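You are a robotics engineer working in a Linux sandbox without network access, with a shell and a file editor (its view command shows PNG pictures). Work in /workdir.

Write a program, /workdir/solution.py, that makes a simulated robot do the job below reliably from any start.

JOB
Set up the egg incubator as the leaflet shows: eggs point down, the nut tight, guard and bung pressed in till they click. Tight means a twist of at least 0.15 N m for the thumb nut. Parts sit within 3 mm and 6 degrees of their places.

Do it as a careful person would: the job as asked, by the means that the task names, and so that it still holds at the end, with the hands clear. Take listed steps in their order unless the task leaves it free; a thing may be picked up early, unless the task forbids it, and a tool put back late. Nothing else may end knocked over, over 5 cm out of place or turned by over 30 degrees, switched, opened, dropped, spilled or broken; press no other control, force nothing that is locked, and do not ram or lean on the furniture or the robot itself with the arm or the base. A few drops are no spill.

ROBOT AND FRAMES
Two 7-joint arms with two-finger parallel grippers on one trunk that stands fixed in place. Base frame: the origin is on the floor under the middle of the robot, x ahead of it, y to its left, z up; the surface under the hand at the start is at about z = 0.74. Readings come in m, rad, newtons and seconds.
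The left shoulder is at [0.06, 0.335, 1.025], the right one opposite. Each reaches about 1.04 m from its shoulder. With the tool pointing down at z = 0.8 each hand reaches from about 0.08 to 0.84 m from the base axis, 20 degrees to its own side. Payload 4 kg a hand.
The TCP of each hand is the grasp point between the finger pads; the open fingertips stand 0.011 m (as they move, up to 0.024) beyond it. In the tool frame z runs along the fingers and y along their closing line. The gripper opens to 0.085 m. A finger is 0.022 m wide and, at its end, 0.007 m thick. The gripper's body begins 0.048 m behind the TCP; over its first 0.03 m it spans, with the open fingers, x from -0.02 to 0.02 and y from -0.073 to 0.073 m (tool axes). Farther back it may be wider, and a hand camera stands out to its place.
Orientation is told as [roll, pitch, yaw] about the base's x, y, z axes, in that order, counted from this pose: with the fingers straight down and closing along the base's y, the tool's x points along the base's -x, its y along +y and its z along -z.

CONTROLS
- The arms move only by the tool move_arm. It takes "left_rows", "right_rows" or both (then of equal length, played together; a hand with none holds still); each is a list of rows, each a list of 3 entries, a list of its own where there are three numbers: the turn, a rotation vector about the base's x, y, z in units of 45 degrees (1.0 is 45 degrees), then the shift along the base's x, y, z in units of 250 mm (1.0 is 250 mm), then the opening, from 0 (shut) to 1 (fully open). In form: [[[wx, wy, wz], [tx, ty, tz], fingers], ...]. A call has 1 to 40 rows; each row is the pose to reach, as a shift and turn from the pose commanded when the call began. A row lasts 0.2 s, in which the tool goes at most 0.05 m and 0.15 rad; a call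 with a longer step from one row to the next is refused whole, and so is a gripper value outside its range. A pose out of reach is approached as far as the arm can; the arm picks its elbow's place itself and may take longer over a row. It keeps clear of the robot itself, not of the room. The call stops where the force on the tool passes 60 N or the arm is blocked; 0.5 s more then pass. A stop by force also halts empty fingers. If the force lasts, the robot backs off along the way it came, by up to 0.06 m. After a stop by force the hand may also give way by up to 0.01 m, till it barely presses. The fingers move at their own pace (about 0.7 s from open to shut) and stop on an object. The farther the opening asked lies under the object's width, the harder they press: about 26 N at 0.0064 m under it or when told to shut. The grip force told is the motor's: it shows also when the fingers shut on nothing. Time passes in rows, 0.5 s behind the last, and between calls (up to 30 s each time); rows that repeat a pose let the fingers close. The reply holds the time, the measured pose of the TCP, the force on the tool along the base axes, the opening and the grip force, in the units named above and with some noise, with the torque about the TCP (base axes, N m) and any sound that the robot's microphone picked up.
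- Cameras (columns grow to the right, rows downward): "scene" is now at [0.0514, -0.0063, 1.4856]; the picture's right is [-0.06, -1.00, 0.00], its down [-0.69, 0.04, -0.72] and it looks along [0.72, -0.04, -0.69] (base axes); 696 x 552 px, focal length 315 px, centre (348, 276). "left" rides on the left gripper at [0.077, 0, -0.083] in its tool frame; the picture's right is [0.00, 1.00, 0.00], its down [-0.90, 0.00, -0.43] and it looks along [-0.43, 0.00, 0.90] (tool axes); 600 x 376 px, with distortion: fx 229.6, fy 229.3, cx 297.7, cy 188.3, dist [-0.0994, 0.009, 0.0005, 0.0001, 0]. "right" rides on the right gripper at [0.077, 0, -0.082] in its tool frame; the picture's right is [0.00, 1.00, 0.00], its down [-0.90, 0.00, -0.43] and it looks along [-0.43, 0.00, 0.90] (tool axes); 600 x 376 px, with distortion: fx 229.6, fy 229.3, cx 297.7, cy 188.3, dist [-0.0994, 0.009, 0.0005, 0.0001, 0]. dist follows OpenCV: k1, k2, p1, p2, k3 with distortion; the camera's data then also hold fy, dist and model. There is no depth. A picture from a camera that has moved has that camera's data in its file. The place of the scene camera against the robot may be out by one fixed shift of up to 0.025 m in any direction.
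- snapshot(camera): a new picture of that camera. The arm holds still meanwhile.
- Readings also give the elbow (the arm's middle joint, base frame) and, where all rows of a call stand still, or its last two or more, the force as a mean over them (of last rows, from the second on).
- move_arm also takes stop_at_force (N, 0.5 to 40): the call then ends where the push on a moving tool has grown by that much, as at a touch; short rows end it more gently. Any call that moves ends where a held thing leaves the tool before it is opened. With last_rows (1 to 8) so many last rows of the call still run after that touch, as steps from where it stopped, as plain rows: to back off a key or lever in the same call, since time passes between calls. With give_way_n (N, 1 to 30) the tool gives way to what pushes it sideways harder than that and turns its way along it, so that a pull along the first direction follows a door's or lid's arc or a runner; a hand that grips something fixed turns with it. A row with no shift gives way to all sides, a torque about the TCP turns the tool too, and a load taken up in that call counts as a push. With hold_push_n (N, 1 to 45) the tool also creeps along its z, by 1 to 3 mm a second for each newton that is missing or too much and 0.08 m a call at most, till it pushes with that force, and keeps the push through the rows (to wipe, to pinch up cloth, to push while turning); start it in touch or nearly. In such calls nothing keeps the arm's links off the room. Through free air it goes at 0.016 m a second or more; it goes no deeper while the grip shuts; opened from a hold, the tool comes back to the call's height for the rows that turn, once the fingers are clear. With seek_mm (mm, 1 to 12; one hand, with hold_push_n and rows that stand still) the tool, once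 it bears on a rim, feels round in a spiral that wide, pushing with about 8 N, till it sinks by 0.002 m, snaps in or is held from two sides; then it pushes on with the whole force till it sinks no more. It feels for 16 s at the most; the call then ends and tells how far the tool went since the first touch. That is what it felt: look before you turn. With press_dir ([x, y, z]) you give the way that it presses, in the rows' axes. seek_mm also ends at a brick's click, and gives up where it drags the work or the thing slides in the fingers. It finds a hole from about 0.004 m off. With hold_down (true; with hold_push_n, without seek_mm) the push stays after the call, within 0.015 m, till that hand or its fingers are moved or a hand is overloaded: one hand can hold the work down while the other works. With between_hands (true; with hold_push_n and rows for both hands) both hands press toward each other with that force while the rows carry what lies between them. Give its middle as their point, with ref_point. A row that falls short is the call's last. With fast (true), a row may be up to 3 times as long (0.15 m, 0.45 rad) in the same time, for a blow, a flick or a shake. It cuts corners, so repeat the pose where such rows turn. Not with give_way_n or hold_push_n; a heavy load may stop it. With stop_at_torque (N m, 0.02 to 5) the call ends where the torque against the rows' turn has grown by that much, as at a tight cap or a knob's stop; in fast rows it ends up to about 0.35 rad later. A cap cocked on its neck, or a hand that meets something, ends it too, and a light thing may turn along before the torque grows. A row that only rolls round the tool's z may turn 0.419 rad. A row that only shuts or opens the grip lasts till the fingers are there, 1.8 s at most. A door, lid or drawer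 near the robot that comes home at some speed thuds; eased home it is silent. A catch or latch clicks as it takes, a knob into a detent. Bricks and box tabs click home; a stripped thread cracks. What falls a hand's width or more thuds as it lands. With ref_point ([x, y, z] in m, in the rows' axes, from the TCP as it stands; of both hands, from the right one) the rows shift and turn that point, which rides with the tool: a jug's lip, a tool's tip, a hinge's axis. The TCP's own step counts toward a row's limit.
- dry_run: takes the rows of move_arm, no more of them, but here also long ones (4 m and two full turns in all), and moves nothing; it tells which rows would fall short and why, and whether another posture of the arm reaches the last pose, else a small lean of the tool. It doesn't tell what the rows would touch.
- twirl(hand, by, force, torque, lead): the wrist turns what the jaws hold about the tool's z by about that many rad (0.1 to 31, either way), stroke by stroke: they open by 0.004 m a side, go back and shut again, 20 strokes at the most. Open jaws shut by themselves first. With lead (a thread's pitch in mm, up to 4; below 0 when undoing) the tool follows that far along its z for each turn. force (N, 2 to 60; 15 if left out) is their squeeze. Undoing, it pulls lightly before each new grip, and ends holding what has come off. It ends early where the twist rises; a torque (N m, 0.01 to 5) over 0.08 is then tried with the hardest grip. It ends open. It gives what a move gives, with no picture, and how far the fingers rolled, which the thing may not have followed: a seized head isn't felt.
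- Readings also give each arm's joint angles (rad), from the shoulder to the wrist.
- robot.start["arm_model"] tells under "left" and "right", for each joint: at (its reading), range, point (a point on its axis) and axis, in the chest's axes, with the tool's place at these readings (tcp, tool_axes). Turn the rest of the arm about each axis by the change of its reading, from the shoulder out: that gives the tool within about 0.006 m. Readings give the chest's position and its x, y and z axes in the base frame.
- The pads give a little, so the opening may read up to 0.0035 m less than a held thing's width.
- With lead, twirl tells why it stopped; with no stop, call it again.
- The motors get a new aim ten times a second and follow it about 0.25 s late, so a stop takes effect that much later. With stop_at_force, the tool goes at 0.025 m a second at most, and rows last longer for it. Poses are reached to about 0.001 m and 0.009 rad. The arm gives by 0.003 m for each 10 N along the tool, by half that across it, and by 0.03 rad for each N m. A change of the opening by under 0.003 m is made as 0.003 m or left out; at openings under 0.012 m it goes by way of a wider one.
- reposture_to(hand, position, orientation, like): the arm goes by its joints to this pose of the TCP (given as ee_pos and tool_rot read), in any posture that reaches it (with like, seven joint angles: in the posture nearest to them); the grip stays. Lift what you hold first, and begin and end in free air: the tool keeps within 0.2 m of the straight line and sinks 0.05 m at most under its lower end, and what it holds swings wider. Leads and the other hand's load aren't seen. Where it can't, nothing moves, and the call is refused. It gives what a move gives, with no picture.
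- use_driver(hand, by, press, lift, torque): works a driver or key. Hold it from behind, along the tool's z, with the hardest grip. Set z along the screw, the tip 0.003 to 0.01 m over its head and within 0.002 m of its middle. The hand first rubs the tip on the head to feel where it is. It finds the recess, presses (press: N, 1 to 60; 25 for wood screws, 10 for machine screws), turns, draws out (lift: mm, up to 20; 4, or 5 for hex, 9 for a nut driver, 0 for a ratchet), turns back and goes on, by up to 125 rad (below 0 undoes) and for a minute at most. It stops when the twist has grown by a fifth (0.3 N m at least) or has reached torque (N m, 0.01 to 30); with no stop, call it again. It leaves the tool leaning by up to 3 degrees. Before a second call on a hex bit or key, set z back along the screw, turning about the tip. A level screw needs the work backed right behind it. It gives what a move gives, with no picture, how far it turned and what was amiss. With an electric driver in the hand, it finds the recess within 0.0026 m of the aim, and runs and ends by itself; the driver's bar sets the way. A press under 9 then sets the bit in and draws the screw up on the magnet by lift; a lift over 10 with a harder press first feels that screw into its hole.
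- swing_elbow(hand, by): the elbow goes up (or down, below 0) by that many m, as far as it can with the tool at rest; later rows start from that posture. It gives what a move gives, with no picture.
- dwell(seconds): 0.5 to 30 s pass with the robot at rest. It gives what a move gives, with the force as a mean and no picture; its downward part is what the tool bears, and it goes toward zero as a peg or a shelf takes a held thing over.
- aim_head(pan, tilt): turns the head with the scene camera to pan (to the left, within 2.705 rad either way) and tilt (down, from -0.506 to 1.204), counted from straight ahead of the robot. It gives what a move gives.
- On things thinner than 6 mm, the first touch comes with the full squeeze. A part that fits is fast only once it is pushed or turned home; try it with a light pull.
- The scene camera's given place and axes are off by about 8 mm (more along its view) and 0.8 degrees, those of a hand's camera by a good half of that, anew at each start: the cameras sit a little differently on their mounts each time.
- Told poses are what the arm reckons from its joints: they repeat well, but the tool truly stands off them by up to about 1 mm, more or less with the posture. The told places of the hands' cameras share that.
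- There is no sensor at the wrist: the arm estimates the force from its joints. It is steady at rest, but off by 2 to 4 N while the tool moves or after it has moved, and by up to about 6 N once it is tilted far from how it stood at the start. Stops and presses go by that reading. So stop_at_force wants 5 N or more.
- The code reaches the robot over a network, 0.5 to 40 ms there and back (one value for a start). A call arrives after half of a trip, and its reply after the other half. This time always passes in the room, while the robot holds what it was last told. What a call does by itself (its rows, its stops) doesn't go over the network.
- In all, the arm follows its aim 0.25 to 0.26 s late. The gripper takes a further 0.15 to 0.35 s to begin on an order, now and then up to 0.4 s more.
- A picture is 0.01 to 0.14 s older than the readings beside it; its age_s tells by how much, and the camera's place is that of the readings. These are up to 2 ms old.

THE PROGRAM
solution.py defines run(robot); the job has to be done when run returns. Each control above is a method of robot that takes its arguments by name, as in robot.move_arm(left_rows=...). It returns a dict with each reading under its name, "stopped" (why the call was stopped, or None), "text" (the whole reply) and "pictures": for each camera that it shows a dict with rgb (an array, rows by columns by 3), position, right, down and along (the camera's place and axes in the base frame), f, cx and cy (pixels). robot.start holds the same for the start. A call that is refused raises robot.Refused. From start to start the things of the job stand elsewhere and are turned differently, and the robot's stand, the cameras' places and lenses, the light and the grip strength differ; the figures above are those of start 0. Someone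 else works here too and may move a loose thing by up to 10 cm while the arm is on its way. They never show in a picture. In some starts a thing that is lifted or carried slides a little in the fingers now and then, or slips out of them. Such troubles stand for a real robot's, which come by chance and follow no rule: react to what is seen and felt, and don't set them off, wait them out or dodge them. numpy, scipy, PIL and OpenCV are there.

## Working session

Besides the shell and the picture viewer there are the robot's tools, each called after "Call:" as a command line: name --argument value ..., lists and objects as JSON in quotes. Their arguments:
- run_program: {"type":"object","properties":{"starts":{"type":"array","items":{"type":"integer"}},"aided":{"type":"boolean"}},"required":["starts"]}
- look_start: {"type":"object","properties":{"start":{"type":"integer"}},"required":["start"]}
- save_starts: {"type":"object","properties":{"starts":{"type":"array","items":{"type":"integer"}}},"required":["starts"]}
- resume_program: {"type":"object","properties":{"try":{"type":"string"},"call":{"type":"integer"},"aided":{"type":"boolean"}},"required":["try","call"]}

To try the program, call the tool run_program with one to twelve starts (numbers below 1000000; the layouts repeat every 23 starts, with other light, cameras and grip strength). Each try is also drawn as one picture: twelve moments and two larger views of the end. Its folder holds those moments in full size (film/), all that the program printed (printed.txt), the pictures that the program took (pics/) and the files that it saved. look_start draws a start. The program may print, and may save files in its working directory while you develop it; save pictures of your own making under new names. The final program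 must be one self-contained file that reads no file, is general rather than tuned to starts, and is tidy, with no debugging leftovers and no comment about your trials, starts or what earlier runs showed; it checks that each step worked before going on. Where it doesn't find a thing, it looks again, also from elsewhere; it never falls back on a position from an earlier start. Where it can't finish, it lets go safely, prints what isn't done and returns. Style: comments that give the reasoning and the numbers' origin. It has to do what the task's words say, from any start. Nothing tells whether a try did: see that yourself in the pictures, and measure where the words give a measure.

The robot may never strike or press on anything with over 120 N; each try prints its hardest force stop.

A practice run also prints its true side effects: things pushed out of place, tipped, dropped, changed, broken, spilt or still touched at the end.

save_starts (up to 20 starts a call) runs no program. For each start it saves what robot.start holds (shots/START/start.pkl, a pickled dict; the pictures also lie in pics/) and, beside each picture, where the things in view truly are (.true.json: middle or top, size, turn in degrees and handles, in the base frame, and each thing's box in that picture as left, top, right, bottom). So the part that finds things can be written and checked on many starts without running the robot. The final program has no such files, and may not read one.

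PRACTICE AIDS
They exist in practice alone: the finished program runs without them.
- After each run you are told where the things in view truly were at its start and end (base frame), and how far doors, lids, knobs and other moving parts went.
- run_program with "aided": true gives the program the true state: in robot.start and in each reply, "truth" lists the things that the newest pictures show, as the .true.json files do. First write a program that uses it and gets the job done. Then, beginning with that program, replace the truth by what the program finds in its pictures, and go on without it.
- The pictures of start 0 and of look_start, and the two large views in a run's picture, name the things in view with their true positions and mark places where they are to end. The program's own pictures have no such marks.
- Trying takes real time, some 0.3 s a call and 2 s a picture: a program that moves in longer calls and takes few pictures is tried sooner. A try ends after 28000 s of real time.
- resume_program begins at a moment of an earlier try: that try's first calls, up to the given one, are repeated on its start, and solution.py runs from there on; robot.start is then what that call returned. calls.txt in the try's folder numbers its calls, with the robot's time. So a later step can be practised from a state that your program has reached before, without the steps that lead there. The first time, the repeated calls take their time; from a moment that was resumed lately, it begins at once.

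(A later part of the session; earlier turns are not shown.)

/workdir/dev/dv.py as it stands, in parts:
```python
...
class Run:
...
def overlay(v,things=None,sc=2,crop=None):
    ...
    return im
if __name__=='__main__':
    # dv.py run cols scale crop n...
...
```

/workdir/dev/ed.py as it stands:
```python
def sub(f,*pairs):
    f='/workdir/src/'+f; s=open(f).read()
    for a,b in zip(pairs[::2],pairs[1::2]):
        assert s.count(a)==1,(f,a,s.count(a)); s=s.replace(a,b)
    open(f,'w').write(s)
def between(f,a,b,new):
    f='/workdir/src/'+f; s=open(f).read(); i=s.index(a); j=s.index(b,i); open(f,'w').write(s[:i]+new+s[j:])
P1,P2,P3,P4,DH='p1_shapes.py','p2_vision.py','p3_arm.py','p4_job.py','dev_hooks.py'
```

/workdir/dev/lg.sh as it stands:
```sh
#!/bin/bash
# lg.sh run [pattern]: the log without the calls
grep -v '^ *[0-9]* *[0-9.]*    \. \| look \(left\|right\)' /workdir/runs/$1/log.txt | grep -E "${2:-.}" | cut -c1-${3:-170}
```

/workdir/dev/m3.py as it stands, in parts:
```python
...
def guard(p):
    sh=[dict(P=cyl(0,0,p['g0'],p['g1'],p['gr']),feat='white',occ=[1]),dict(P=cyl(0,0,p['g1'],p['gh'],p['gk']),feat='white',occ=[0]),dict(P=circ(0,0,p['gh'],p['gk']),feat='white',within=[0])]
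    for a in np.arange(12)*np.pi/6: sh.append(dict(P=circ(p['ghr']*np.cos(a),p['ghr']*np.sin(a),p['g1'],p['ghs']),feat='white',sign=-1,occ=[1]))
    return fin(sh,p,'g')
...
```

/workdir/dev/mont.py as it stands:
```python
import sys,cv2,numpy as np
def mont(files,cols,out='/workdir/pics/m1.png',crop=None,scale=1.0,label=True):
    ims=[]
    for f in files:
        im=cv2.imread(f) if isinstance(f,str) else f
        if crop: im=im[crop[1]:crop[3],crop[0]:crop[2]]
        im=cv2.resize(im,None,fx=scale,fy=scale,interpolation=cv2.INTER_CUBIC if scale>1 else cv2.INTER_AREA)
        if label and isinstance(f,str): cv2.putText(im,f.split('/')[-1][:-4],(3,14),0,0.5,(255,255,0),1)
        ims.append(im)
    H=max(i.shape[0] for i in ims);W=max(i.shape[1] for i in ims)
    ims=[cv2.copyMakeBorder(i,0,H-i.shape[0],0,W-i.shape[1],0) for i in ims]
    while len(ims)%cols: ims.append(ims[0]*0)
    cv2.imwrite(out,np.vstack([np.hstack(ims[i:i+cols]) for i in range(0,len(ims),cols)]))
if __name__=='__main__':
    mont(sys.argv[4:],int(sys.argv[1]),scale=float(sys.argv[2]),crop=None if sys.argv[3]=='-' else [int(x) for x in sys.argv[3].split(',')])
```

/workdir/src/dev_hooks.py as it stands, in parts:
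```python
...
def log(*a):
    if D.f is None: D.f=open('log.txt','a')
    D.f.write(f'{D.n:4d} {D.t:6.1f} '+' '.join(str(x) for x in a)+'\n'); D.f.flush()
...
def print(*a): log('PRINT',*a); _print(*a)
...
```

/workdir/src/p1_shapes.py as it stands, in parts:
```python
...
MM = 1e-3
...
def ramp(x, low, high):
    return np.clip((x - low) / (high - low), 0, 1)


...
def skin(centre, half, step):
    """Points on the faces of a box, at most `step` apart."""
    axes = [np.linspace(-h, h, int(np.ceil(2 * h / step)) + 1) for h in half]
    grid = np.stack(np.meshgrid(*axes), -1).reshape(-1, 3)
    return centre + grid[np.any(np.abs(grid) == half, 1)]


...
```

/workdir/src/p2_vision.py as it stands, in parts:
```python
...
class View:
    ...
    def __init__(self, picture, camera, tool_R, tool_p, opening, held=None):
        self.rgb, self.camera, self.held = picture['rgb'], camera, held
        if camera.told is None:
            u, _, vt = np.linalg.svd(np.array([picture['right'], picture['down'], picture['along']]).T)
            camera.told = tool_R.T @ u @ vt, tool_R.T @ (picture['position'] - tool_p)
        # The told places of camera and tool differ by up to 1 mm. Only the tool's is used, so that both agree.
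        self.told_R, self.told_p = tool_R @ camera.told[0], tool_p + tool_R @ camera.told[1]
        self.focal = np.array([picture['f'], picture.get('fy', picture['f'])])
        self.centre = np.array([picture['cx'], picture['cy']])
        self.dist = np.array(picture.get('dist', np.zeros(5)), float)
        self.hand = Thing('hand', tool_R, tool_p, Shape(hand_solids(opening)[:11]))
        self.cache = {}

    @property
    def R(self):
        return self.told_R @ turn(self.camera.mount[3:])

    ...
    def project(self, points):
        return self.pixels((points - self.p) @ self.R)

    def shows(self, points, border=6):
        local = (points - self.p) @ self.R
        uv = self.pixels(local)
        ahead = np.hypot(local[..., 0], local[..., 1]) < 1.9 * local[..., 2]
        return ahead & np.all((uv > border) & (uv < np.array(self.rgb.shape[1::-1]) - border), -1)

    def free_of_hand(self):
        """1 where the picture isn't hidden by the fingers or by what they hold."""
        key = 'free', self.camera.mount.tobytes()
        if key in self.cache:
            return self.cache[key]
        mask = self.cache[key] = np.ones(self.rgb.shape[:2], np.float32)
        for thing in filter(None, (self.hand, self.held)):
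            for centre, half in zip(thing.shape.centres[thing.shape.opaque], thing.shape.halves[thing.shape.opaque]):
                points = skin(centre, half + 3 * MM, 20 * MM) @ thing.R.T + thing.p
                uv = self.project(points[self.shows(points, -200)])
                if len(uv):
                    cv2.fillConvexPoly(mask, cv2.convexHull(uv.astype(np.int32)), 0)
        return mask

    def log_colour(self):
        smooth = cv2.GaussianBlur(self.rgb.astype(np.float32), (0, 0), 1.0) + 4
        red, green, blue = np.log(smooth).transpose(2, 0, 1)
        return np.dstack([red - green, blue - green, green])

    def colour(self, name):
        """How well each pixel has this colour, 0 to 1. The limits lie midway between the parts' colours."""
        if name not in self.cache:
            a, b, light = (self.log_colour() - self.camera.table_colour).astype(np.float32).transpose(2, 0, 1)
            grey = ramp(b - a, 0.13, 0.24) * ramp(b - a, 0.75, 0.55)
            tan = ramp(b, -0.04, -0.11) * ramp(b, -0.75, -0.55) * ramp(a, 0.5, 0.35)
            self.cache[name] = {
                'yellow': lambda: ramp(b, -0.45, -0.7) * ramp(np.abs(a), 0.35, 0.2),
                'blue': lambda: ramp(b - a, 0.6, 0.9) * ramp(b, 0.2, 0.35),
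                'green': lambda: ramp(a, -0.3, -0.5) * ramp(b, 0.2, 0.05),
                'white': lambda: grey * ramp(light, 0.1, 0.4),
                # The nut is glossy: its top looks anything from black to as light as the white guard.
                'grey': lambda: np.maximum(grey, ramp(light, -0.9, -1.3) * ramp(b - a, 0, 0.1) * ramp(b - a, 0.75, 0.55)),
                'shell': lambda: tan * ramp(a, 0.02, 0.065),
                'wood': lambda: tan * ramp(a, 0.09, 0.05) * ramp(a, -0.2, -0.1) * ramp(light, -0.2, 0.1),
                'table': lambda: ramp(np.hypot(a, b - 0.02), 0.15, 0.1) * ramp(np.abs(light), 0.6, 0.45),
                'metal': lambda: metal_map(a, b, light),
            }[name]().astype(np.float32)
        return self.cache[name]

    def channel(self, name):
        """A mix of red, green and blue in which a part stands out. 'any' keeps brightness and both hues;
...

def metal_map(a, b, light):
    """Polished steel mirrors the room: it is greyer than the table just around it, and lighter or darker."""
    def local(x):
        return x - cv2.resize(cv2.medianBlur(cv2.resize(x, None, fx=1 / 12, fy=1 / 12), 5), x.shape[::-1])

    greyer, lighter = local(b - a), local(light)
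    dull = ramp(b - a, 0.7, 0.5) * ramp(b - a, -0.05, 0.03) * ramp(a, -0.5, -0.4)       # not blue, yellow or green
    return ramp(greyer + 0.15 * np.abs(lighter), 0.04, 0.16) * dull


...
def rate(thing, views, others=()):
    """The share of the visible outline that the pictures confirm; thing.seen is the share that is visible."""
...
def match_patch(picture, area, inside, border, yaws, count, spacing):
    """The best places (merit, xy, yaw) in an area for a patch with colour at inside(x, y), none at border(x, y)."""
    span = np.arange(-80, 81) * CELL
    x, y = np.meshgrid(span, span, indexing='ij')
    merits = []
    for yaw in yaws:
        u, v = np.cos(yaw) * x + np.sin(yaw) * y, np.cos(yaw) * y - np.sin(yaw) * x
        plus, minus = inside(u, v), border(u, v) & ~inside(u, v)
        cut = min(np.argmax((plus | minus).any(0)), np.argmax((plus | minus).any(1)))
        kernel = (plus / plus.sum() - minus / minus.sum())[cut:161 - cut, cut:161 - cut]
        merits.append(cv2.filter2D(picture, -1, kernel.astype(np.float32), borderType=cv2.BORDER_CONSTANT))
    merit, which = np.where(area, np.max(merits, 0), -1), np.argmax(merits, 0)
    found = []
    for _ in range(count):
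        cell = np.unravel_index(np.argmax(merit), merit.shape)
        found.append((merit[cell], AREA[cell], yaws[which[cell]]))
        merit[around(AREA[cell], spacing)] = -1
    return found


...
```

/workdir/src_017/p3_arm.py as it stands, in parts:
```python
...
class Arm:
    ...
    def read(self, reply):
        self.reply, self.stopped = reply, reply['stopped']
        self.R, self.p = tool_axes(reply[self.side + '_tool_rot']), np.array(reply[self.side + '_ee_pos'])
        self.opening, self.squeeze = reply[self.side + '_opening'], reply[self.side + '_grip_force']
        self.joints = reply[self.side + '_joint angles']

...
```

Call:
run_program --starts '[0,2,3,5,8,13,15,18]' --aided true

```text
start 0: the program ran to its end; ended at 230 s after 113 calls; force stops 0; side effects: none; picture: runs/018_start0/film.png
truly, at the start (base frame, m): incubator base middle [0.599, 0.043, 0.772], turned -93.0 degrees; water pot middle [0.422, -0.021, 0.758], turned 25.0 degrees; egg plate middle [0.542, -0.242, 0.757], turned -89.0 degrees; hatching egg middle [0.701, -0.398, 0.768], turned -89.0 degrees; hatching egg middle [0.821, -0.303, 0.768], turned 86.0 degrees; hatching egg middle [0.801, -0.389, 0.768], turned 161.0 degrees; hatching egg middle [0.74, -0.462, 0.768], turned -101.0 degrees; hatching egg middle [0.438, -0.183, 0.768], turned -172.0 degrees; hatching egg middle [0.571, -0.445, 0.768], turned 156.0 degrees; incubator cover middle [0.698, 0.398, 0.784], turned 168.0 degrees; thermometer middle [0.517, -0.535, 0.755], turned -11.0 degrees; pot guard middle [0.448, -0.101, 0.752], turned 0.0 degrees; thumb nut middle [0.74, -0.105, 0.751], turned -82.0 degrees; filler bung middle [0.666, 0.259, 0.75], turned -178.0 degrees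; egg stand middle [0.71, -0.275, 0.755], turned -90.0 degrees; thermometer block middle [0.64, -0.425, 0.755], turned -90.0 degrees
truly, at the end (base frame, m): incubator base middle [0.599, 0.043, 0.772], turned -93.0 degrees; water pot middle [0.422, -0.021, 0.758], turned 25.0 degrees; egg plate middle [0.599, 0.013, 0.799], turned -93.0 degrees; hatching egg middle [0.701, -0.398, 0.768], turned -89.0 degrees; hatching egg middle [0.821, -0.303, 0.768], turned 86.0 degrees; hatching egg middle [0.801, -0.389, 0.768], turned 161.0 degrees; hatching egg middle [0.74, -0.462, 0.768], turned -101.0 degrees; hatching egg middle [0.438, -0.183, 0.768], turned -172.0 degrees; hatching egg middle [0.571, -0.445, 0.768], turned 156.0 degrees; incubator cover middle [0.599, 0.042, 0.826], turned -93.0 degrees; thermometer middle [0.517, -0.535, 0.755], turned -11.0 degrees; pot guard middle [0.448, -0.101, 0.752], turned 0.0 degrees; thumb nut middle [0.74, -0.105, 0.751], turned -82.0 degrees; filler bung middle [0.659, 0.275, 0.75], turned -162.0 degrees; thermometer block middle [0.64, -0.425, 0.755], turned -90.0 degrees
Setback: the cover slipped out of the fingers.
Setback: the cover slipped out of the fingers.
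done sim 222 cpu 65 real 540

start 2: the program ran to its end; ended at 217 s after 110 calls; force stops 0; side effects: none; picture: runs/018_start2/film.png
truly, at the start (base frame, m): incubator base middle [0.499, -0.158, 0.772], turned -171.0 degrees; water pot middle [0.509, 0.068, 0.758], turned -112.0 degrees; egg plate middle [0.523, -0.35, 0.757], turned 177.0 degrees; hatching egg middle [0.72, -0.26, 0.768], turned -16.0 degrees; hatching egg middle [0.729, -0.575, 0.768], turned -152.0 degrees; hatching egg middle [0.747, -0.496, 0.768], turned -148.0 degrees; hatching egg middle [0.761, -0.149, 0.768], turned -37.0 degrees; hatching egg middle [0.681, -0.378, 0.78], turned -90.0 degrees; hatching egg middle [0.563, -0.538, 0.768], turned 126.0 degrees; incubator cover middle [0.787, 0.241, 0.784], turned -173.0 degrees; thermometer middle [0.844, -0.388, 0.755], turned 95.0 degrees; pot guard middle [0.693, 0.0, 0.752], turned -1.0 degrees; thumb nut middle [0.549, 0.138, 0.751], turned 21.0 degrees; filler bung middle [0.728, 0.062, 0.75], turned 171.0 degrees; egg stand middle [0.713, -0.378, 0.755], turned -90.0 degrees; thermometer block middle [0.64, -0.525, 0.755], turned -90.0 degrees
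truly, at the end (base frame, m): incubator base middle [0.499, -0.158, 0.772], turned -171.0 degrees; water pot middle [0.508, 0.068, 0.758], turned -112.0 degrees; egg plate middle [0.47, -0.163, 0.799], turned -171.0 degrees; hatching egg middle [0.72, -0.26, 0.768], turned -16.0 degrees; hatching egg middle [0.729, -0.575, 0.768], turned -152.0 degrees; hatching egg middle [0.747, -0.496, 0.768], turned -148.0 degrees; hatching egg middle [0.761, -0.149, 0.768], turned -37.0 degrees; hatching egg middle [0.681, -0.378, 0.78], turned -90.0 degrees; hatching egg middle [0.563, -0.538, 0.768], turned 126.0 degrees; incubator cover middle [0.5, -0.158, 0.826], turned -171.0 degrees; thermometer middle [0.844, -0.388, 0.755], turned 95.0 degrees; pot guard middle [0.693, 0.0, 0.752], turned -1.0 degrees; thumb nut middle [0.549, 0.138, 0.751], turned 21.0 degrees; filler bung middle [0.728, 0.062, 0.75], turned 171.0 degrees; thermometer block middle [0.64, -0.525, 0.755], turned -90.0 degrees
Setback: the cover slipped out of the fingers.
Setback: the cover slipped out of the fingers.
done sim 211 cpu 58 real 524

start 3: the program ran to its end; ended at 315 s after 156 calls; force stops 0; side effects: none; picture: runs/018_start3/film.png
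truly, at the start (base frame, m): incubator base middle [0.541, -0.104, 0.772], turned 3.0 degrees; water pot middle [0.698, 0.128, 0.758], turned 96.0 degrees; egg plate middle [0.525, -0.375, 0.757], turned -81.0 degrees; hatching egg middle [0.773, -0.325, 0.78], turned -93.0 degrees; hatching egg middle [0.829, -0.228, 0.768], turned -157.0 degrees; hatching egg middle [0.814, -0.464, 0.768], turned 164.0 degrees; hatching egg middle [0.788, -0.538, 0.768], turned 74.0 degrees; hatching egg middle [0.591, -0.537, 0.768], turned 175.0 degrees; hatching egg middle [0.757, -0.235, 0.768], turned 48.0 degrees; incubator cover middle [0.722, 0.295, 0.784], turned -155.0 degrees; thermometer middle [0.633, -0.607, 0.755], turned 22.0 degrees; pot guard middle [0.471, 0.05, 0.752], turned 36.0 degrees; thumb nut middle [0.556, 0.07, 0.751], turned 116.0 degrees; filler bung middle [0.699, 0.037, 0.75], turned -134.0 degrees; egg stand middle [0.737, -0.385, 0.755], turned -93.0 degrees; thermometer block middle [0.69, -0.525, 0.755], turned -90.0 degrees
truly, at the end (base frame, m): incubator base middle [0.541, -0.104, 0.772], turned 3.0 degrees; water pot middle [0.675, 0.054, 0.758], turned 106.0 degrees; egg plate middle [0.571, -0.103, 0.799], turned 3.0 degrees; hatching egg middle [0.773, -0.325, 0.78], turned -93.0 degrees; hatching egg middle [0.829, -0.228, 0.768], turned -157.0 degrees; hatching egg middle [0.814, -0.464, 0.768], turned 164.0 degrees; hatching egg middle [0.788, -0.538, 0.768], turned 74.0 degrees; hatching egg middle [0.591, -0.537, 0.768], turned 175.0 degrees; hatching egg middle [0.757, -0.235, 0.768], turned 48.0 degrees; incubator cover middle [0.541, -0.103, 0.826], turned 3.0 degrees; thermometer middle [0.633, -0.607, 0.755], turned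 22.0 degrees; pot guard middle [0.471, 0.05, 0.752], turned 36.0 degrees; thumb nut middle [0.556, 0.072, 0.751], turned 116.0 degrees; filler bung middle [0.702, -0.009, 0.75], turned -47.0 degrees
Setback: the plate slipped out of the fingers.
Setback: the plate slipped out of the fingers.
Setback: the cover slipped out of the fingers.
Setback: the cover slipped out of the fingers.
done sim 310 cpu 83 real 615

start 5: the program did not end by itself; ended at 70 s after 35 calls; force stops 0; side effects: none; picture: runs/018_start5/film.png
truly, at the start (base frame, m): incubator base middle [0.585, 0.05, 0.772], turned -90.0 degrees; water pot middle [0.397, 0.227, 0.758], turned 77.0 degrees; egg plate middle [0.419, -0.299, 0.757], turned -82.0 degrees; hatching egg middle [0.789, -0.335, 0.768], turned -101.0 degrees; hatching egg middle [0.745, -0.232, 0.78], turned -91.0 degrees; hatching egg middle [0.632, -0.273, 0.768], turned -76.0 degrees; hatching egg middle [0.731, -0.059, 0.768], turned 45.0 degrees; hatching egg middle [0.436, -0.108, 0.768], turned -145.0 degrees; hatching egg middle [0.63, -0.135, 0.768], turned 159.0 degrees; incubator cover middle [0.565, 0.45, 0.784], turned 34.0 degrees; thermometer middle [0.828, -0.264, 0.755], turned -77.0 degrees; pot guard middle [0.61, 0.259, 0.752], turned -176.0 degrees; thumb nut middle [0.459, 0.128, 0.751], turned -121.0 degrees; filler bung middle [0.773, 0.169, 0.75], turned -161.0 degrees; egg stand middle [0.713, -0.232, 0.755], turned -91.0 degrees
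truly, at the end (base frame, m): incubator base middle [0.585, 0.05, 0.772], turned -90.0 degrees; water pot middle [0.397, 0.227, 0.758], turned 77.0 degrees; egg plate middle [0.419, -0.299, 0.757], turned -82.0 degrees; hatching egg middle [0.789, -0.335, 0.768], turned -101.0 degrees; hatching egg middle [0.745, -0.232, 0.78], turned -91.0 degrees; hatching egg middle [0.632, -0.273, 0.768], turned -76.0 degrees; hatching egg middle [0.731, -0.059, 0.768], turned 45.0 degrees; hatching egg middle [0.436, -0.108, 0.768], turned -145.0 degrees; hatching egg middle [0.63, -0.135, 0.768], turned 159.0 degrees; incubator cover middle [0.565, 0.45, 0.784], turned 34.0 degrees; thermometer middle [0.828, -0.264, 0.755], turned -77.0 degrees; pot guard middle [0.61, 0.259, 0.752], turned -176.0 degrees; thumb nut middle [0.459, 0.128, 0.751], turned -121.0 degrees; filler bung middle [0.773, 0.169, 0.75], turned -161.0 degrees; egg stand middle [0.713, -0.232, 0.755], turned -91.0 degrees; thermometer block middle [0.64, -0.375, 0.755], turned -90.0 degrees

start 8: the program ran to its end; ended at 373 s after 179 calls; force stops 0; side effects: none; picture: runs/018_start8/film.png
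truly, at the start (base frame, m): incubator base middle [0.478, -0.119, 0.772], turned -178.0 degrees; water pot middle [0.705, -0.029, 0.758], turned 35.0 degrees; egg plate middle [0.397, -0.396, 0.757], turned 132.0 degrees; hatching egg middle [0.711, -0.638, 0.76], turned 152.0 degrees; hatching egg middle [0.718, -0.133, 0.768], turned -50.0 degrees; hatching egg middle [0.645, -0.645, 0.768], turned 152.0 degrees; hatching egg middle [0.765, -0.568, 0.759], turned -147.0 degrees; hatching egg middle [0.676, -0.261, 0.768], turned 64.0 degrees; hatching egg middle [0.826, -0.48, 0.768], turned -70.0 degrees; incubator cover middle [0.655, 0.259, 0.784], turned -35.0 degrees; thermometer middle [0.601, -0.283, 0.755], turned 35.0 degrees; pot guard middle [0.742, 0.043, 0.752], turned 90.0 degrees; thumb nut middle [0.575, 0.029, 0.751], turned -116.0 degrees; filler bung middle [0.783, -0.267, 0.75], turned 39.0 degrees; egg stand middle [0.71, -0.425, 0.755], turned -90.0 degrees; thermometer block middle [0.64, -0.575, 0.755], turned -90.0 degrees
truly, at the end (base frame, m): incubator base middle [0.478, -0.119, 0.772], turned -178.0 degrees; water pot middle [0.705, -0.029, 0.758], turned 35.0 degrees; egg plate middle [0.449, -0.121, 0.799], turned -178.0 degrees; hatching egg middle [0.711, -0.638, 0.76], turned 152.0 degrees; hatching egg middle [0.718, -0.133, 0.768], turned -50.0 degrees; hatching egg middle [0.645, -0.645, 0.768], turned 152.0 degrees; hatching egg middle [0.765, -0.568, 0.759], turned -147.0 degrees; hatching egg middle [0.676, -0.261, 0.768], turned 64.0 degrees; hatching egg middle [0.826, -0.48, 0.768], turned -70.0 degrees; incubator cover middle [0.478, -0.12, 0.826], turned -178.0 degrees; thermometer middle [0.601, -0.283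, 0.755], turned 35.0 degrees; pot guard middle [0.742, 0.043, 0.752], turned 90.0 degrees; thumb nut middle [0.566, 0.039, 0.751], turned -69.0 degrees; filler bung middle [0.783, -0.267, 0.75], turned 39.0 degrees; thermometer block middle [0.64, -0.575, 0.755], turned -90.0 degrees
Setback: the plate slipped out of the fingers.
Setback: the cover slipped out of the fingers.
Setback: the cover is not where it was.
Setback: the cover slipped out of the fingers.
done sim 368 cpu 92 real 660

start 13: the program ran to its end; ended at 297 s after 147 calls; force stops 0; side effects: none; picture: runs/018_start13/film.png
truly, at the start (base frame, m): incubator base middle [0.508, -0.16, 0.772], turned 98.0 degrees; water pot middle [0.502, 0.038, 0.758], turned -26.0 degrees; egg plate middle [0.527, -0.432, 0.757], turned -83.0 degrees; hatching egg middle [0.734, -0.574, 0.768], turned -14.0 degrees; hatching egg middle [0.569, -0.58, 0.768], turned 109.0 degrees; hatching egg middle [0.803, -0.535, 0.768], turned 151.0 degrees; hatching egg middle [0.68, -0.289, 0.768], turned -95.0 degrees; hatching egg middle [0.81, -0.46, 0.768], turned 7.0 degrees; hatching egg middle [0.688, -0.228, 0.768], turned 179.0 degrees; incubator cover middle [0.579, 0.27, 0.784], turned 4.0 degrees; thermometer middle [0.769, -0.184, 0.755], turned 101.0 degrees; pot guard middle [0.711, 0.094, 0.752], turned 53.0 degrees; thumb nut middle [0.657, -0.013, 0.751], turned -167.0 degrees; filler bung middle [0.586, 0.057, 0.75], turned -135.0 degrees; egg stand middle [0.71, -0.425, 0.755], turned -90.0 degrees
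truly, at the end (base frame, m): incubator base middle [0.508, -0.16, 0.772], turned 98.0 degrees; water pot middle [0.502, 0.038, 0.758], turned -26.0 degrees; egg plate middle [0.504, -0.13, 0.799], turned 98.0 degrees; hatching egg middle [0.734, -0.574, 0.768], turned -14.0 degrees; hatching egg middle [0.569, -0.58, 0.768], turned 109.0 degrees; hatching egg middle [0.803, -0.535, 0.768], turned 151.0 degrees; hatching egg middle [0.68, -0.289, 0.768], turned -95.0 degrees; hatching egg middle [0.81, -0.46, 0.768], turned 7.0 degrees; hatching egg middle [0.688, -0.228, 0.768], turned 179.0 degrees; incubator cover middle [0.507, -0.16, 0.826], turned 99.0 degrees; thermometer middle [0.769, -0.184, 0.755], turned 101.0 degrees; pot guard middle [0.711, 0.094, 0.752], turned 53.0 degrees; thumb nut middle [0.657, -0.013, 0.751], turned -167.0 degrees; filler bung middle [0.586, 0.057, 0.75], turned -135.0 degrees; thermometer block middle [0.64, -0.575, 0.755], turned -90.0 degrees
Setback: the plate slipped out of the fingers.
Setback: the plate slipped out of the fingers.
Setback: the cover slipped out of the fingers.
Setback: the cover slipped out of the fingers.
done sim 293 cpu 77 real 600

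start 15: the program ran to its end; ended at 373 s after 185 calls; force stops 0; side effects: none; picture: runs/018_start15/film.png
truly, at the start (base frame, m): incubator base middle [0.673, -0.061, 0.772], turned 99.0 degrees; water pot middle [0.662, 0.139, 0.758], turned 165.0 degrees; egg plate middle [0.417, -0.339, 0.757], turned 173.0 degrees; hatching egg middle [0.507, -0.134, 0.768], turned 164.0 degrees; hatching egg middle [0.832, -0.32, 0.768], turned 65.0 degrees; hatching egg middle [0.748, -0.394, 0.78], turned -86.0 degrees; hatching egg middle [0.428, -0.166, 0.768], turned 12.0 degrees; hatching egg middle [0.536, -0.464, 0.768], turned -169.0 degrees; hatching egg middle [0.734, -0.498, 0.768], turned -151.0 degrees; incubator cover middle [0.673, 0.366, 0.784], turned -132.0 degrees; thermometer middle [0.925, -0.371, 0.755], turned 34.0 degrees; pot guard middle [0.509, -0.021, 0.752], turned -36.0 degrees; thumb nut middle [0.422, 0.157, 0.751], turned -56.0 degrees; filler bung middle [0.504, 0.133, 0.75], turned 12.0 degrees
truly, at the end (base frame, m): incubator base middle [0.673, -0.061, 0.772], turned 99.0 degrees; water pot middle [0.673, 0.104, 0.758], turned -131.0 degrees; egg plate middle [0.668, -0.032, 0.799], turned 99.0 degrees; hatching egg middle [0.508, -0.133, 0.768], turned 166.0 degrees; hatching egg middle [0.832, -0.32, 0.768], turned 65.0 degrees; hatching egg middle [0.748, -0.394, 0.78], turned -86.0 degrees; hatching egg middle [0.402, -0.109, 0.766], turned 33.0 degrees; hatching egg middle [0.536, -0.464, 0.768], turned -169.0 degrees; hatching egg middle [0.734, -0.498, 0.768], turned -151.0 degrees; incubator cover middle [0.674, -0.061, 0.826], turned 99.0 degrees; thermometer middle [0.925, -0.371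, 0.755], turned 34.0 degrees; pot guard middle [0.509, -0.021, 0.752], turned -36.0 degrees; thumb nut middle [0.422, 0.157, 0.751], turned -56.0 degrees; filler bung middle [0.504, 0.133, 0.75], turned 12.0 degrees; thermometer block middle [0.64, -0.475, 0.755], turned -90.0 degrees
Setback: the plate slipped out of the fingers.
Setback: the plate slipped out of the fingers.
Setback: the cover slipped out of the fingers.
Setback: the cover slipped out of the fingers.
done sim 368 cpu 79 real 662

start 18: the program ran to its end; ended at 260 s after 125 calls; force stops 0; side effects: none; picture: runs/018_start18/film.png
truly, at the start (base frame, m): incubator base middle [0.405, -0.075, 0.772], turned 108.0 degrees; water pot middle [0.388, 0.135, 0.758], turned 94.0 degrees; egg plate middle [0.469, -0.407, 0.757], turned -106.0 degrees; hatching egg middle [0.734, -0.186, 0.768], turned 112.0 degrees; hatching egg middle [0.823, -0.367, 0.768], turned -23.0 degrees; hatching egg middle [0.737, -0.45, 0.768], turned -115.0 degrees; hatching egg middle [0.605, -0.208, 0.768], turned 99.0 degrees; hatching egg middle [0.718, -0.083, 0.768], turned 137.0 degrees; hatching egg middle [0.582, -0.098, 0.768], turned -152.0 degrees; incubator cover middle [0.683, 0.3, 0.784], turned 163.0 degrees; thermometer middle [0.543, -0.523, 0.763], turned -172.0 degrees; pot guard middle [0.652, 0.028, 0.752], turned 176.0 degrees; thumb nut middle [0.795, -0.164, 0.751], turned 120.0 degrees; filler bung middle [0.681, 0.087, 0.75], turned -3.0 degrees; thermometer block middle [0.627, -0.463, 0.755], turned -91.0 degrees; egg stand middle [0.71, -0.325, 0.755], turned -90.0 degrees
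truly, at the end (base frame, m): incubator base middle [0.405, -0.075, 0.772], turned 108.0 degrees; water pot middle [0.283, 0.075, 0.758], turned 93.0 degrees; egg plate middle [0.396, -0.045, 0.799], turned 108.0 degrees; hatching egg middle [0.734, -0.186, 0.768], turned 112.0 degrees; hatching egg middle [0.823, -0.367, 0.768], turned -23.0 degrees; hatching egg middle [0.737, -0.45, 0.768], turned -115.0 degrees; hatching egg middle [0.605, -0.208, 0.768], turned 99.0 degrees; hatching egg middle [0.718, -0.083, 0.768], turned 137.0 degrees; hatching egg middle [0.582, -0.098, 0.768], turned -152.0 degrees; incubator cover middle [0.405, -0.075, 0.826], turned 109.0 degrees; thermometer middle [0.543, -0.523, 0.763], turned -172.0 degrees; pot guard middle [0.652, 0.028, 0.752], turned 176.0 degrees; thumb nut middle [0.795, -0.164, 0.751], turned 120.0 degrees; filler bung middle [0.681, 0.087, 0.75], turned -3.0 degrees; thermometer block middle [0.627, -0.463, 0.755], turned -91.0 degrees
Setback: the plate slipped out of the fingers.
Setback: the plate slipped out of the fingers.
Setback: the cover slipped out of the fingers.
Setback: the cover slipped out of the fingers.
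done sim 254 cpu 73 real 570
```

```bash
cd /workdir; ls -la runs/018_start5; tail -5 runs/018_start5/log.txt | cut -c1-200; cat runs/018_start5/printed.txt; tail -3 runs/018_start5/calls.txt | cut -c1-200; free -m; cat /sys/fs/cgroup/memory.max /sys/fs/cgroup/memory.peak 2>/dev/null; cat /sys/fs/cgroup/memory.events 2>/dev/null; df -h /workdir | tail -1
```

```text
total 1328
drwxr-xr-x  4 agent agent    4096 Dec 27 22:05 .
drwxr-xr-x 66 agent agent    4096 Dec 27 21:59 ..
-rw-r--r--  1 agent agent     649 Jan  1  1970 calls.txt
drwxr-xr-x  2 agent agent    4096 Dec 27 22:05 film
-rw-r--r--  1 agent agent 1223838 Jan  1  1970 film.png
-rw-r--r--  1 agent agent    2884 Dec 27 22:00 log.txt
drwxr-xr-x  2 agent agent    4096 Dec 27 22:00 pics
-rw-r--r--  1 agent agent       0 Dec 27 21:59 printed.txt
-rw-r--r--  1 agent agent  107501 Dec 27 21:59 solution.py
  32   44.8 look left
  32   44.8 calib left base:0.91(584.3,49.1,740.0) t0.0 err(-0.7,-0.9,0.0) T0 dy0.0 (0.0,-0.1,-5.4,-5.1,2.7,-2.5)
  33   65.9    . move_ l 19  (299.6,519.6,1029.3) (-0.4,0.1,60.1) F (-0.6,-0.6,0.4) op 85.0 0.2 q (-1.4,0.1,-0.8,1.9,0.0,1.2,2.7)   
  34   69.5    . move_ r 14  (753.6,-272.3,854.5) (0.0,-0.1,-154.5) F (0.6,0.4,-0.9) op 85.0 0.0 q (0.2,1.2,0.4,0.5,-0.3,1.5,0.5)   
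  35   69.5 look right
33 65.9 s move_arm
34 69.5 s move_arm
35 69.7 s snapshot
               total        used        free      shared  buff/cache   available
Mem:            3984         305        3748          13         108        3679
Swap:              0           0           0
/dev/vda        252G  3.9G   78G   5% /
```

```bash
cd /workdir && for s in 0 2 3 8 13 15 18; do echo == $s; dev/lg.sh 018_start$s 'FAULT|PRINT|CLOSER|PLAN|LOST' 150 | sed -n '2,$p' | grep -v 'slipped out' | cut -c6-; done | head -120
```

```text
== 0
  58.5 PLAN plate (541.9,-241.1,740.0) right cost 0.0 pitch 0 w 16 room 12 Seat (597.8,13.1,782.0) t0 0.4s
  93.7 PLAN cover (698.7,397.4,740.0) left cost 0.3 pitch 0 w 12 room 12 Seat (600.1,43.5,781.8) t0 0.0s
 114.5 FAULT drop cover
 134.1 PLAN cover (667.5,136.5,777.0) left cost 7.6 pitch -38 w 12 room 12 Seat (599.4,42.8,781.8) t0 0.0s
 160.8 FAULT drop cover
 180.4 PLAN cover (653.0,64.8,777.6) left cost 4.3 pitch -30 w 12 room 12 Seat (599.1,42.8,781.8) t0 0.0s
 221.6 PRINT done sim 222 cpu 65 real 540
== 2
  75.0 PLAN plate (522.2,-350.8,740.0) right cost 0.0 pitch 0 w 16 room 12 Seat (468.7,-162.9,782.0) t0 0.3s
 117.1 PLAN cover (787.4,240.1,740.0) left cost 2.2 pitch 15 w 12 room 12 Seat (499.7,-158.5,782.2) t0 0.0s
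 148.6 PLAN cover (785.9,240.2,740.0) left cost 1.9 pitch 15 w 12 room 12 Seat (499.7,-158.5,782.2) t0 0.0s
 162.3 FAULT drop cover
 177.7 PLAN cover (654.2,165.5,740.0) left cost 0.8 pitch 0 w 12 room 12 Seat (498.4,-159.0,782.2) t0 0.0s
 211.4 PRINT done sim 211 cpu 58 real 524
== 3
  67.0 PLAN plate (524.5,-374.4,740.0) right cost 0.0 pitch 0 w 16 room 12 Seat (570.1,-102.1,782.0) t0 0.3s
  85.7 FAULT drop plate
  98.2 PLAN plate (538.3,-311.8,740.0) right cost 0.0 pitch 0 w 16 room 12 Seat (571.3,-102.7,782.0) t0 0.2s
 112.7 FAULT drop plate
 124.3 PLAN plate (551.3,-234.0,767.3) right cost 0.3 pitch -15 w 16 room 12 Seat (570.8,-102.4,782.0) t0 0.2s
 163.4 PLAN cover (722.7,295.4,740.0) left cost 1.3 pitch 0 w 12 room 12 Seat (541.5,-103.7,782.2) t0 0.0s
 182.2 FAULT drop cover
 195.9 refit [104, 102] LOST pot:0.00(698.2,127.6,740.0) t0.0 err(23.2,73.6,0.0) T0 rate 0.00 moved 
 195.9 refit [102, 104] LOST bung:0.05(698.8,36.5,740.0) t0.0 err(-3.2,45.5,0.0) T0 rate 0.05 moved 
 195.9 PLAN cover (680.8,192.4,740.0) left cost 0.9 pitch 0 w 12 room 12 Seat (541.5,-103.7,782.2) t0 0.0s
 211.6 FAULT drop cover
 224.7 refit [117, 119] LOST nut:0.30(557.0,70.1,740.0) t0.0 err(1.0,-1.9,0.0) T0 rate 0.30 moved 
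 224.7 refit [119, 117] LOST pot:0.41(674.6,54.7,740.0) t0.0 err(-0.4,0.7,0.0) T0 rate 0.41 moved 
 234.9 refit [119, 121, 117] LOST bung:0.30(701.6,-9.2,740.0) t0.0 err(-0.4,-0.2,0.0) T0 rate 0.30 moved 
 251.9 CLOSER pot:0.58(673.7,54.7,740.0) t0.0 err(-1.3,0.7,0.0) T0 -> pot:0.61(672.4,55.3,739.7) t3.5 err(-1.6,0.9,-0.4) T0
 275.4 CLOSER nut:0.77(502.8,-158.3,774.2) t90.0 err(-64.2,-228.7,23.2) T0 -> nut:0.79(502.2,-148.4,774.2) t90.0 err(-64.8,-220.8,23.2) T0
 275.4 PLAN cover (593.9,11.4,782.3) right cost 0.7 pitch 7 w 12 room 12 Seat (539.9,-103.3,782.2) t0 0.0s
 310.3 PRINT done sim 310 cpu 83 real 615
== 8
  86.2 CLOSER egg:0.76(728.5,-617.7,754.8) t79.0 err(-0.4,-0.2,0.1) T79 -> egg:0.92(728.4,-616.6,754.8) t79.0 err(0.2,0.4,0.1) T79
  96.6 CLOSER thermometer:0.75(587.7,-263.9,754.5) t90.0 err(-0.2,-0.4,-0.5) T90 -> thermometer:0.79(587.2,-264.2,754.5) t90.0 err(-0.2,-0.4,-0.5
  96.6 PLAN plate (396.4,-395.6,740.0) right cost 0.3 pitch -7 w 16 room 12 Seat (448.1,-119.9,782.0) t0 0.3s
 111.6 FAULT drop plate
 124.1 PLAN plate (441.0,-163.0,795.8) right cost 0.5 pitch -7 w 16 room 12 Seat (447.7,-120.0,782.0) t0 0.2s
 164.4 PLAN cover (654.2,259.2,740.0) left cost 1.2 pitch 0 w 12 room 12 Seat (478.1,-118.5,782.0) t0 0.0s
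 181.6 FAULT drop cover
 194.5 PLAN cover (565.2,51.9,771.9) right cost 0.7 pitch 7 w 12 room 12 Seat (478.2,-119.1,782.0) t0 0.0s
 209.3 refit [102] LOST cover:0.74(565.2,51.9,771.9) t12.0 err(-5.3,-94.9,30.9) T0 dy-0.9 rate 0.02 moved 
 209.3 PRINT Setback: the cover is not where it was.
 218.6 refit [107, 105] LOST nut:0.15(574.8,28.9,740.0) t0.0 err(8.8,-10.1,0.0) T0 rate 0.15 moved 
 228.0 CLOSER nut:0.38(824.3,24.6,740.0) t0.0 err(249.3,-4.4,0.0) T0 -> None
 255.2 CLOSER nut:0.80(359.9,-83.7,774.0) t90.0 err(-206.8,-111.7,23.0) T0 -> None
 272.4 CLOSER nut:0.34(409.2,-81.9,800.2) t90.0 err(-157.3,-109.9,49.2) T0 -> None
 300.1 CLOSER nut:0.56(618.3,243.7,830.0) t180.0 err(52.3,204.7,68.0) T0 -> nut:0.59(618.8,243.9,830.0) t180.0 err(52.8,204.9,68.0) T0
 300.1 PLAN cover (570.4,155.6,740.0) left cost 0.4 pitch -7 w 12 room 12 Seat (477.4,-119.0,782.0) t0 0.0s
 317.3 FAULT drop cover
 332.9 PLAN cover (558.2,94.6,766.4) left cost 0.7 pitch 0 w 12 room 12 Seat (478.5,-118.8,782.0) t0 0.0s
 367.6 PRINT done sim 368 cpu 92 real 660
== 13
  59.6 PLAN plate (526.8,-431.6,740.0) right cost 1.5 pitch -7 w 16 room 12 Seat (503.5,-130.7,782.0) t0 0.3s
  76.6 FAULT drop plate
  94.9 PLAN plate (543.7,-285.9,789.7) right cost 0.7 pitch 0 w 16 room 12 Seat (503.2,-130.5,782.0) t0 0.3s
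 117.0 FAULT drop plate
 133.2 PLAN plate (539.6,-251.5,789.3) right cost 0.0 pitch 0 w 16 room 12 Seat (503.2,-130.5,782.0) t0 0.2s
 175.4 PLAN cover (579.0,270.0,740.0) left cost 1.8 pitch -7 w 12 room 12 Seat (507.5,-160.4,781.9) t0 0.0s
 195.4 FAULT drop cover
 210.2 PLAN cover (574.2,260.6,740.0) left cost 1.5 pitch -7 w 12 room 12 Seat (507.5,-160.4,781.9) t0 0.0s
 222.7 FAULT drop cover
 242.2 refit [121, 119] LOST bung:0.50(586.5,57.2,740.0) t0.0 err(0.5,0.2,0.0) T0 rate 0.50 moved 
 258.0 CLOSER bung:0.49(586.0,71.4,753.3) t90.0 err(0.7,4.4,3.3) T0 -> bung:0.50(586.5,58.0,740.0) t0.0 err(0.5,1.0,0.0) T0
 258.0 PLAN cover (536.9,33.4,774.2) right cost 1.0 pitch 7 w 12 room 12 Seat (508.0,-160.8,781.9) t0 0.0s
 293.2 PRINT done sim 293 cpu 77 real 600
== 15
  73.4 PLAN plate (416.5,-338.2,740.0) right cost 0.4 pitch 0 w 16 room 12 Seat (668.5,-30.3,782.0) t0 0.2s
  91.6 FAULT drop plate
 106.7 refit [51, 53] LOST egg:0.00(428.5,-166.4,740.0) t0.0 err(26.5,-57.4,1.7) T138 rate 0.00 moved 
 116.0 CLOSER egg:0.85(413.9,-122.6,786.8) t138.0 err(-0.2,0.4,0.2) T138 -> egg:0.88(413.9,-123.0,786.8) t138.0 err(-0.1,0.2,0.2) T138
 116.0 PLAN plate (521.7,-239.1,740.0) right cost 0.1 pitch 0 w 16 room 12 Seat (668.4,-30.7,782.0) t0 0.2s
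 130.3 FAULT drop plate
 145.8 PLAN plate (669.4,-35.1,797.0) right cost 0.5 pitch 7 w 16 room 12 Seat (668.3,-31.1,782.0) t0 0.2s
 183.3 PLAN cover (671.9,366.4,740.0) left cost 1.7 pitch 22 w 12 room 12 Seat (673.1,-60.7,781.7) t0 0.0s
 204.6 FAULT drop cover
 219.5 refit [107, 109] LOST pot:0.04(661.6,139.8,740.0) t0.0 err(-11.4,35.8,0.0) T0 rate 0.04 moved 
 219.5 PLAN cover (660.3,219.8,740.0) left cost 1.4 pitch 22 w 12 room 12 Seat (675.2,-62.2,781.7) t0 0.0s
 233.5 FAULT drop cover
 248.2 refit [122, 124] LOST bung:0.07(505.1,132.0,740.0) t0.0 err(1.1,-1.0,0.0) T0 rate 0.07 moved 
 248.2 refit [124, 122] LOST pot:0.25(673.4,105.0,740.0) t0.0 err(0.4,1.0,0.0) T0 rate 0.25 moved 
 272.8 CLOSER bung:0.73(500.5,132.4,760.0) t180.0 err(-3.5,-0.6,0.0) T0 -> bung:0.74(503.7,134.1,740.0) t0.0 err(-0.3,1.1,0.0) T0
 332.0 PLAN cover (669.6,78.9,764.9) left cost 3.5 pitch 22 w 12 room 12 Seat (674.1,-60.8,781.7) t0 0.0s
 368.3 PRINT done sim 368 cpu 79 real 662
== 18
  70.8 PLAN plate (468.5,-406.3,740.0) right cost 1.3 pitch -7 w 16 room 12 Seat (395.5,-46.3,782.0) t0 0.2s
  86.4 FAULT drop plate
 100.2 PLAN plate (470.6,-371.3,740.0) right cost 1.3 pitch -7 w 16 room 12 Seat (396.5,-43.9,782.0) t0 0.2s
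 115.6 FAULT drop plate
 129.2 PLAN plate (475.0,-243.1,773.8) right cost 0.6 pitch 0 w 16 room 12 Seat (395.7,-45.2,782.0) t0 0.2s
 176.4 PLAN cover (683.6,299.9,740.0) left cost 0.9 pitch 7 w 12 room 12 Seat (404.3,-74.5,781.9) t0 0.0s
 195.0 FAULT drop cover
 219.6 refit [107, 109] LOST pot:0.01(388.1,135.0,740.0) t0.0 err(105.1,60.0,0.0) T0 rate 0.01 moved 
 219.6 refit [107, 109] LOST egg:0.36(582.1,-98.4,740.0) t0.0 err(0.1,-0.4,-0.3) T0 rate 0.36 moved 
 219.6 PLAN cover (497.5,51.5,765.0) left cost 2.2 pitch 7 w 12 room 12 Seat (405.2,-74.8,781.9) t0 0.0s
 240.1 FAULT drop cover
 254.4 PRINT done sim 254 cpu 73 real 570
```

```bash
cd /workdir && python3 - <<'E'
exec(open('dev/ed.py').read())
between(P2,'    def free_of_hand(self):','def metal_map','''    def free_of_hand(self):
        """1 where the picture isn't hidden by the fingers or by what they hold."""
        return self.mask_for(tuple(self.camera.mount))

    # The maps below take 1 to 5 MB each, so only the latest are kept.
    @functools.lru_cache(32)
    def mask_for(self, mount):
        mask = np.ones(self.rgb.shape[:2], np.float32)
        for thing in filter(None, (self.hand, self.held)):
            for centre, half in zip(thing.shape.centres[thing.shape.opaque], thing.shape.halves[thing.shape.opaque]):
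                points = skin(centre, half + 3 * MM, 20 * MM) @ thing.R.T + thing.p
                uv = self.project(points[self.shows(points, -200)])
                if len(uv):
                    cv2.fillConvexPoly(mask, cv2.convexHull(uv.astype(np.int32)), 0)
        return mask

    def log_colour(self):
        smooth = cv2.GaussianBlur(self.rgb.astype(np.float32), (0, 0), 1.0) + 4
        red, green, blue = np.log(smooth).transpose(2, 0, 1)
        return np.dstack([red - green, blue - green, green])

    @functools.lru_cache(32)
    def colour(self, name):
        """How well each pixel has this colour, 0 to 1. The limits lie midway between the parts' colours."""
        a, b, light = (self.log_colour() - self.camera.table_colour).astype(np.float32).transpose(2, 0, 1)
        grey = ramp(b - a, 0.13, 0.24) * ramp(b - a, 0.75, 0.55)
        tan = ramp(b, -0.04, -0.11) * ramp(b, -0.75, -0.55) * ramp(a, 0.5, 0.35)
        return {
            'yellow': lambda: ramp(b, -0.45, -0.7) * ramp(np.abs(a), 0.35, 0.2),
            'blue': lambda: ramp(b - a, 0.6, 0.9) * ramp(b, 0.2, 0.35),
            'green': lambda: ramp(a, -0.3, -0.5) * ramp(b, 0.2, 0.05),
            'white': lambda: grey * ramp(light, 0.1, 0.4),
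            # The nut is glossy: its top looks anything from black to as light as the white guard.
            'grey': lambda: np.maximum(grey, ramp(light, -0.9, -1.3) * ramp(b - a, 0, 0.1) * ramp(b - a, 0.75, 0.55)),
            'shell': lambda: tan * ramp(a, 0.02, 0.065),
            'wood': lambda: tan * ramp(a, 0.09, 0.05) * ramp(a, -0.2, -0.1) * ramp(light, -0.2, 0.1),
            'table': lambda: ramp(np.hypot(a, b - 0.02), 0.15, 0.1) * ramp(np.abs(light), 0.6, 0.45),
            'metal': lambda: metal_map(a, b, light),
        }[name]().astype(np.float32)

    @functools.lru_cache(16)
    def channel(self, name):
        """A mix of red, green and blue in which a part stands out. 'any' keeps brightness and both hues;
        'hue' plays brightness down, since the shading of an egg is steeper than its edge in the shadow."""
        r, g, b = (self.rgb * np.float32(100 / np.exp(self.camera.table_colour[2]))).transpose(2, 0, 1)
        return np.ascontiguousarray({
            'yellow': lambda: g - b, 'green': lambda: g - r, 'blue': lambda: b - r,
            'white': lambda: np.minimum(np.minimum(r, g), b), 'light': lambda: (r + g + b) / 3,
            'dark': lambda: -(r + g + b) / 3, 'any': lambda: np.dstack([(r + g + b) / 3, r - g, g - b]),
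            'hue': lambda: np.dstack([0.15 * (r + g + b), r - g, g - b]),
        }[name](), np.float32)

    @functools.lru_cache(14)
    def slopes(self, name, blur):
        smooth = np.atleast_3d(cv2.GaussianBlur(self.channel(name), (0, 0), blur))
        return [np.ascontiguousarray(g).squeeze() for g in np.gradient(smooth, axis=(1, 0))]


''')
sub(P2,"        self.cache = {}\n","",
'''    merits = []
    for yaw in yaws:''','''    merit, which = np.full(area.shape, -1.0), np.zeros(area.shape)
    for yaw in yaws:''',
'''        merits.append(cv2.filter2D(picture, -1, kernel.astype(np.float32), borderType=cv2.BORDER_CONSTANT))
    merit, which = np.where(area, np.max(merits, 0), -1), np.argmax(merits, 0)
''','''        match = cv2.filter2D(picture, -1, kernel.astype(np.float32), borderType=cv2.BORDER_CONSTANT)
        better = area & (match > merit)
        merit[better], which[better] = match[better], yaw
''',"yaws[which[cell]]","which[cell]")
E
python3 dev/mem.py 018_start3; grep -n "cache" src/dev_hooks.py dev/dv.py
```

```text
loaded 98
plate 206 1.3
cover 231 2.0
stand 242 2.6
pot 247 3.1
guard 247 3.4
nut 247 4.1
bung 252 4.7
egg 283 8.5
block 296 9.2
thermometer 296 10.0
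plan 352
```

```bash
cd /workdir && cat > dev/ph.py <<'E'
exec(open('dev/dv.py').read().split("if __name__")[0])
ims=[]
for name,t in (('018_start3',275.4),('018_start8',300.1)):
    r=Run(name); n=[int(l.split()[0]) for l in open(r.d+'/log.txt') if 'CLOSER nut' in l and f' {t} ' in l][0]
    ns=sorted(r.meta); k=ns.index(n); nut=[x for x in r(ns[k+1]).things if x.kind=='nut'][0]
    for m in ns[k-1:k+1]:
        v=r(m); print(rate(nut,[v],v.things),nut.seen,nut.evidence); u,w=v.project(nut.middle).astype(int); u=np.clip(u,90,510); w=np.clip(w,90,286)
        ims.append(overlay(v,v.things+[nut],2.4,(u-90,w-90,u+90,w+90)))
mont(ims,4)
E
python3 dev/ph.py
```

```text
0.5980279581396707 0.21739130434782608 7.950698953491768
0.7604000600990307 0.24096385542168675 12.010001502475767
0.5467203546460309 0.7247706422018348 18.274509790266592
0.5916003539459852 0.7247706422018348 22.044429731462756
```

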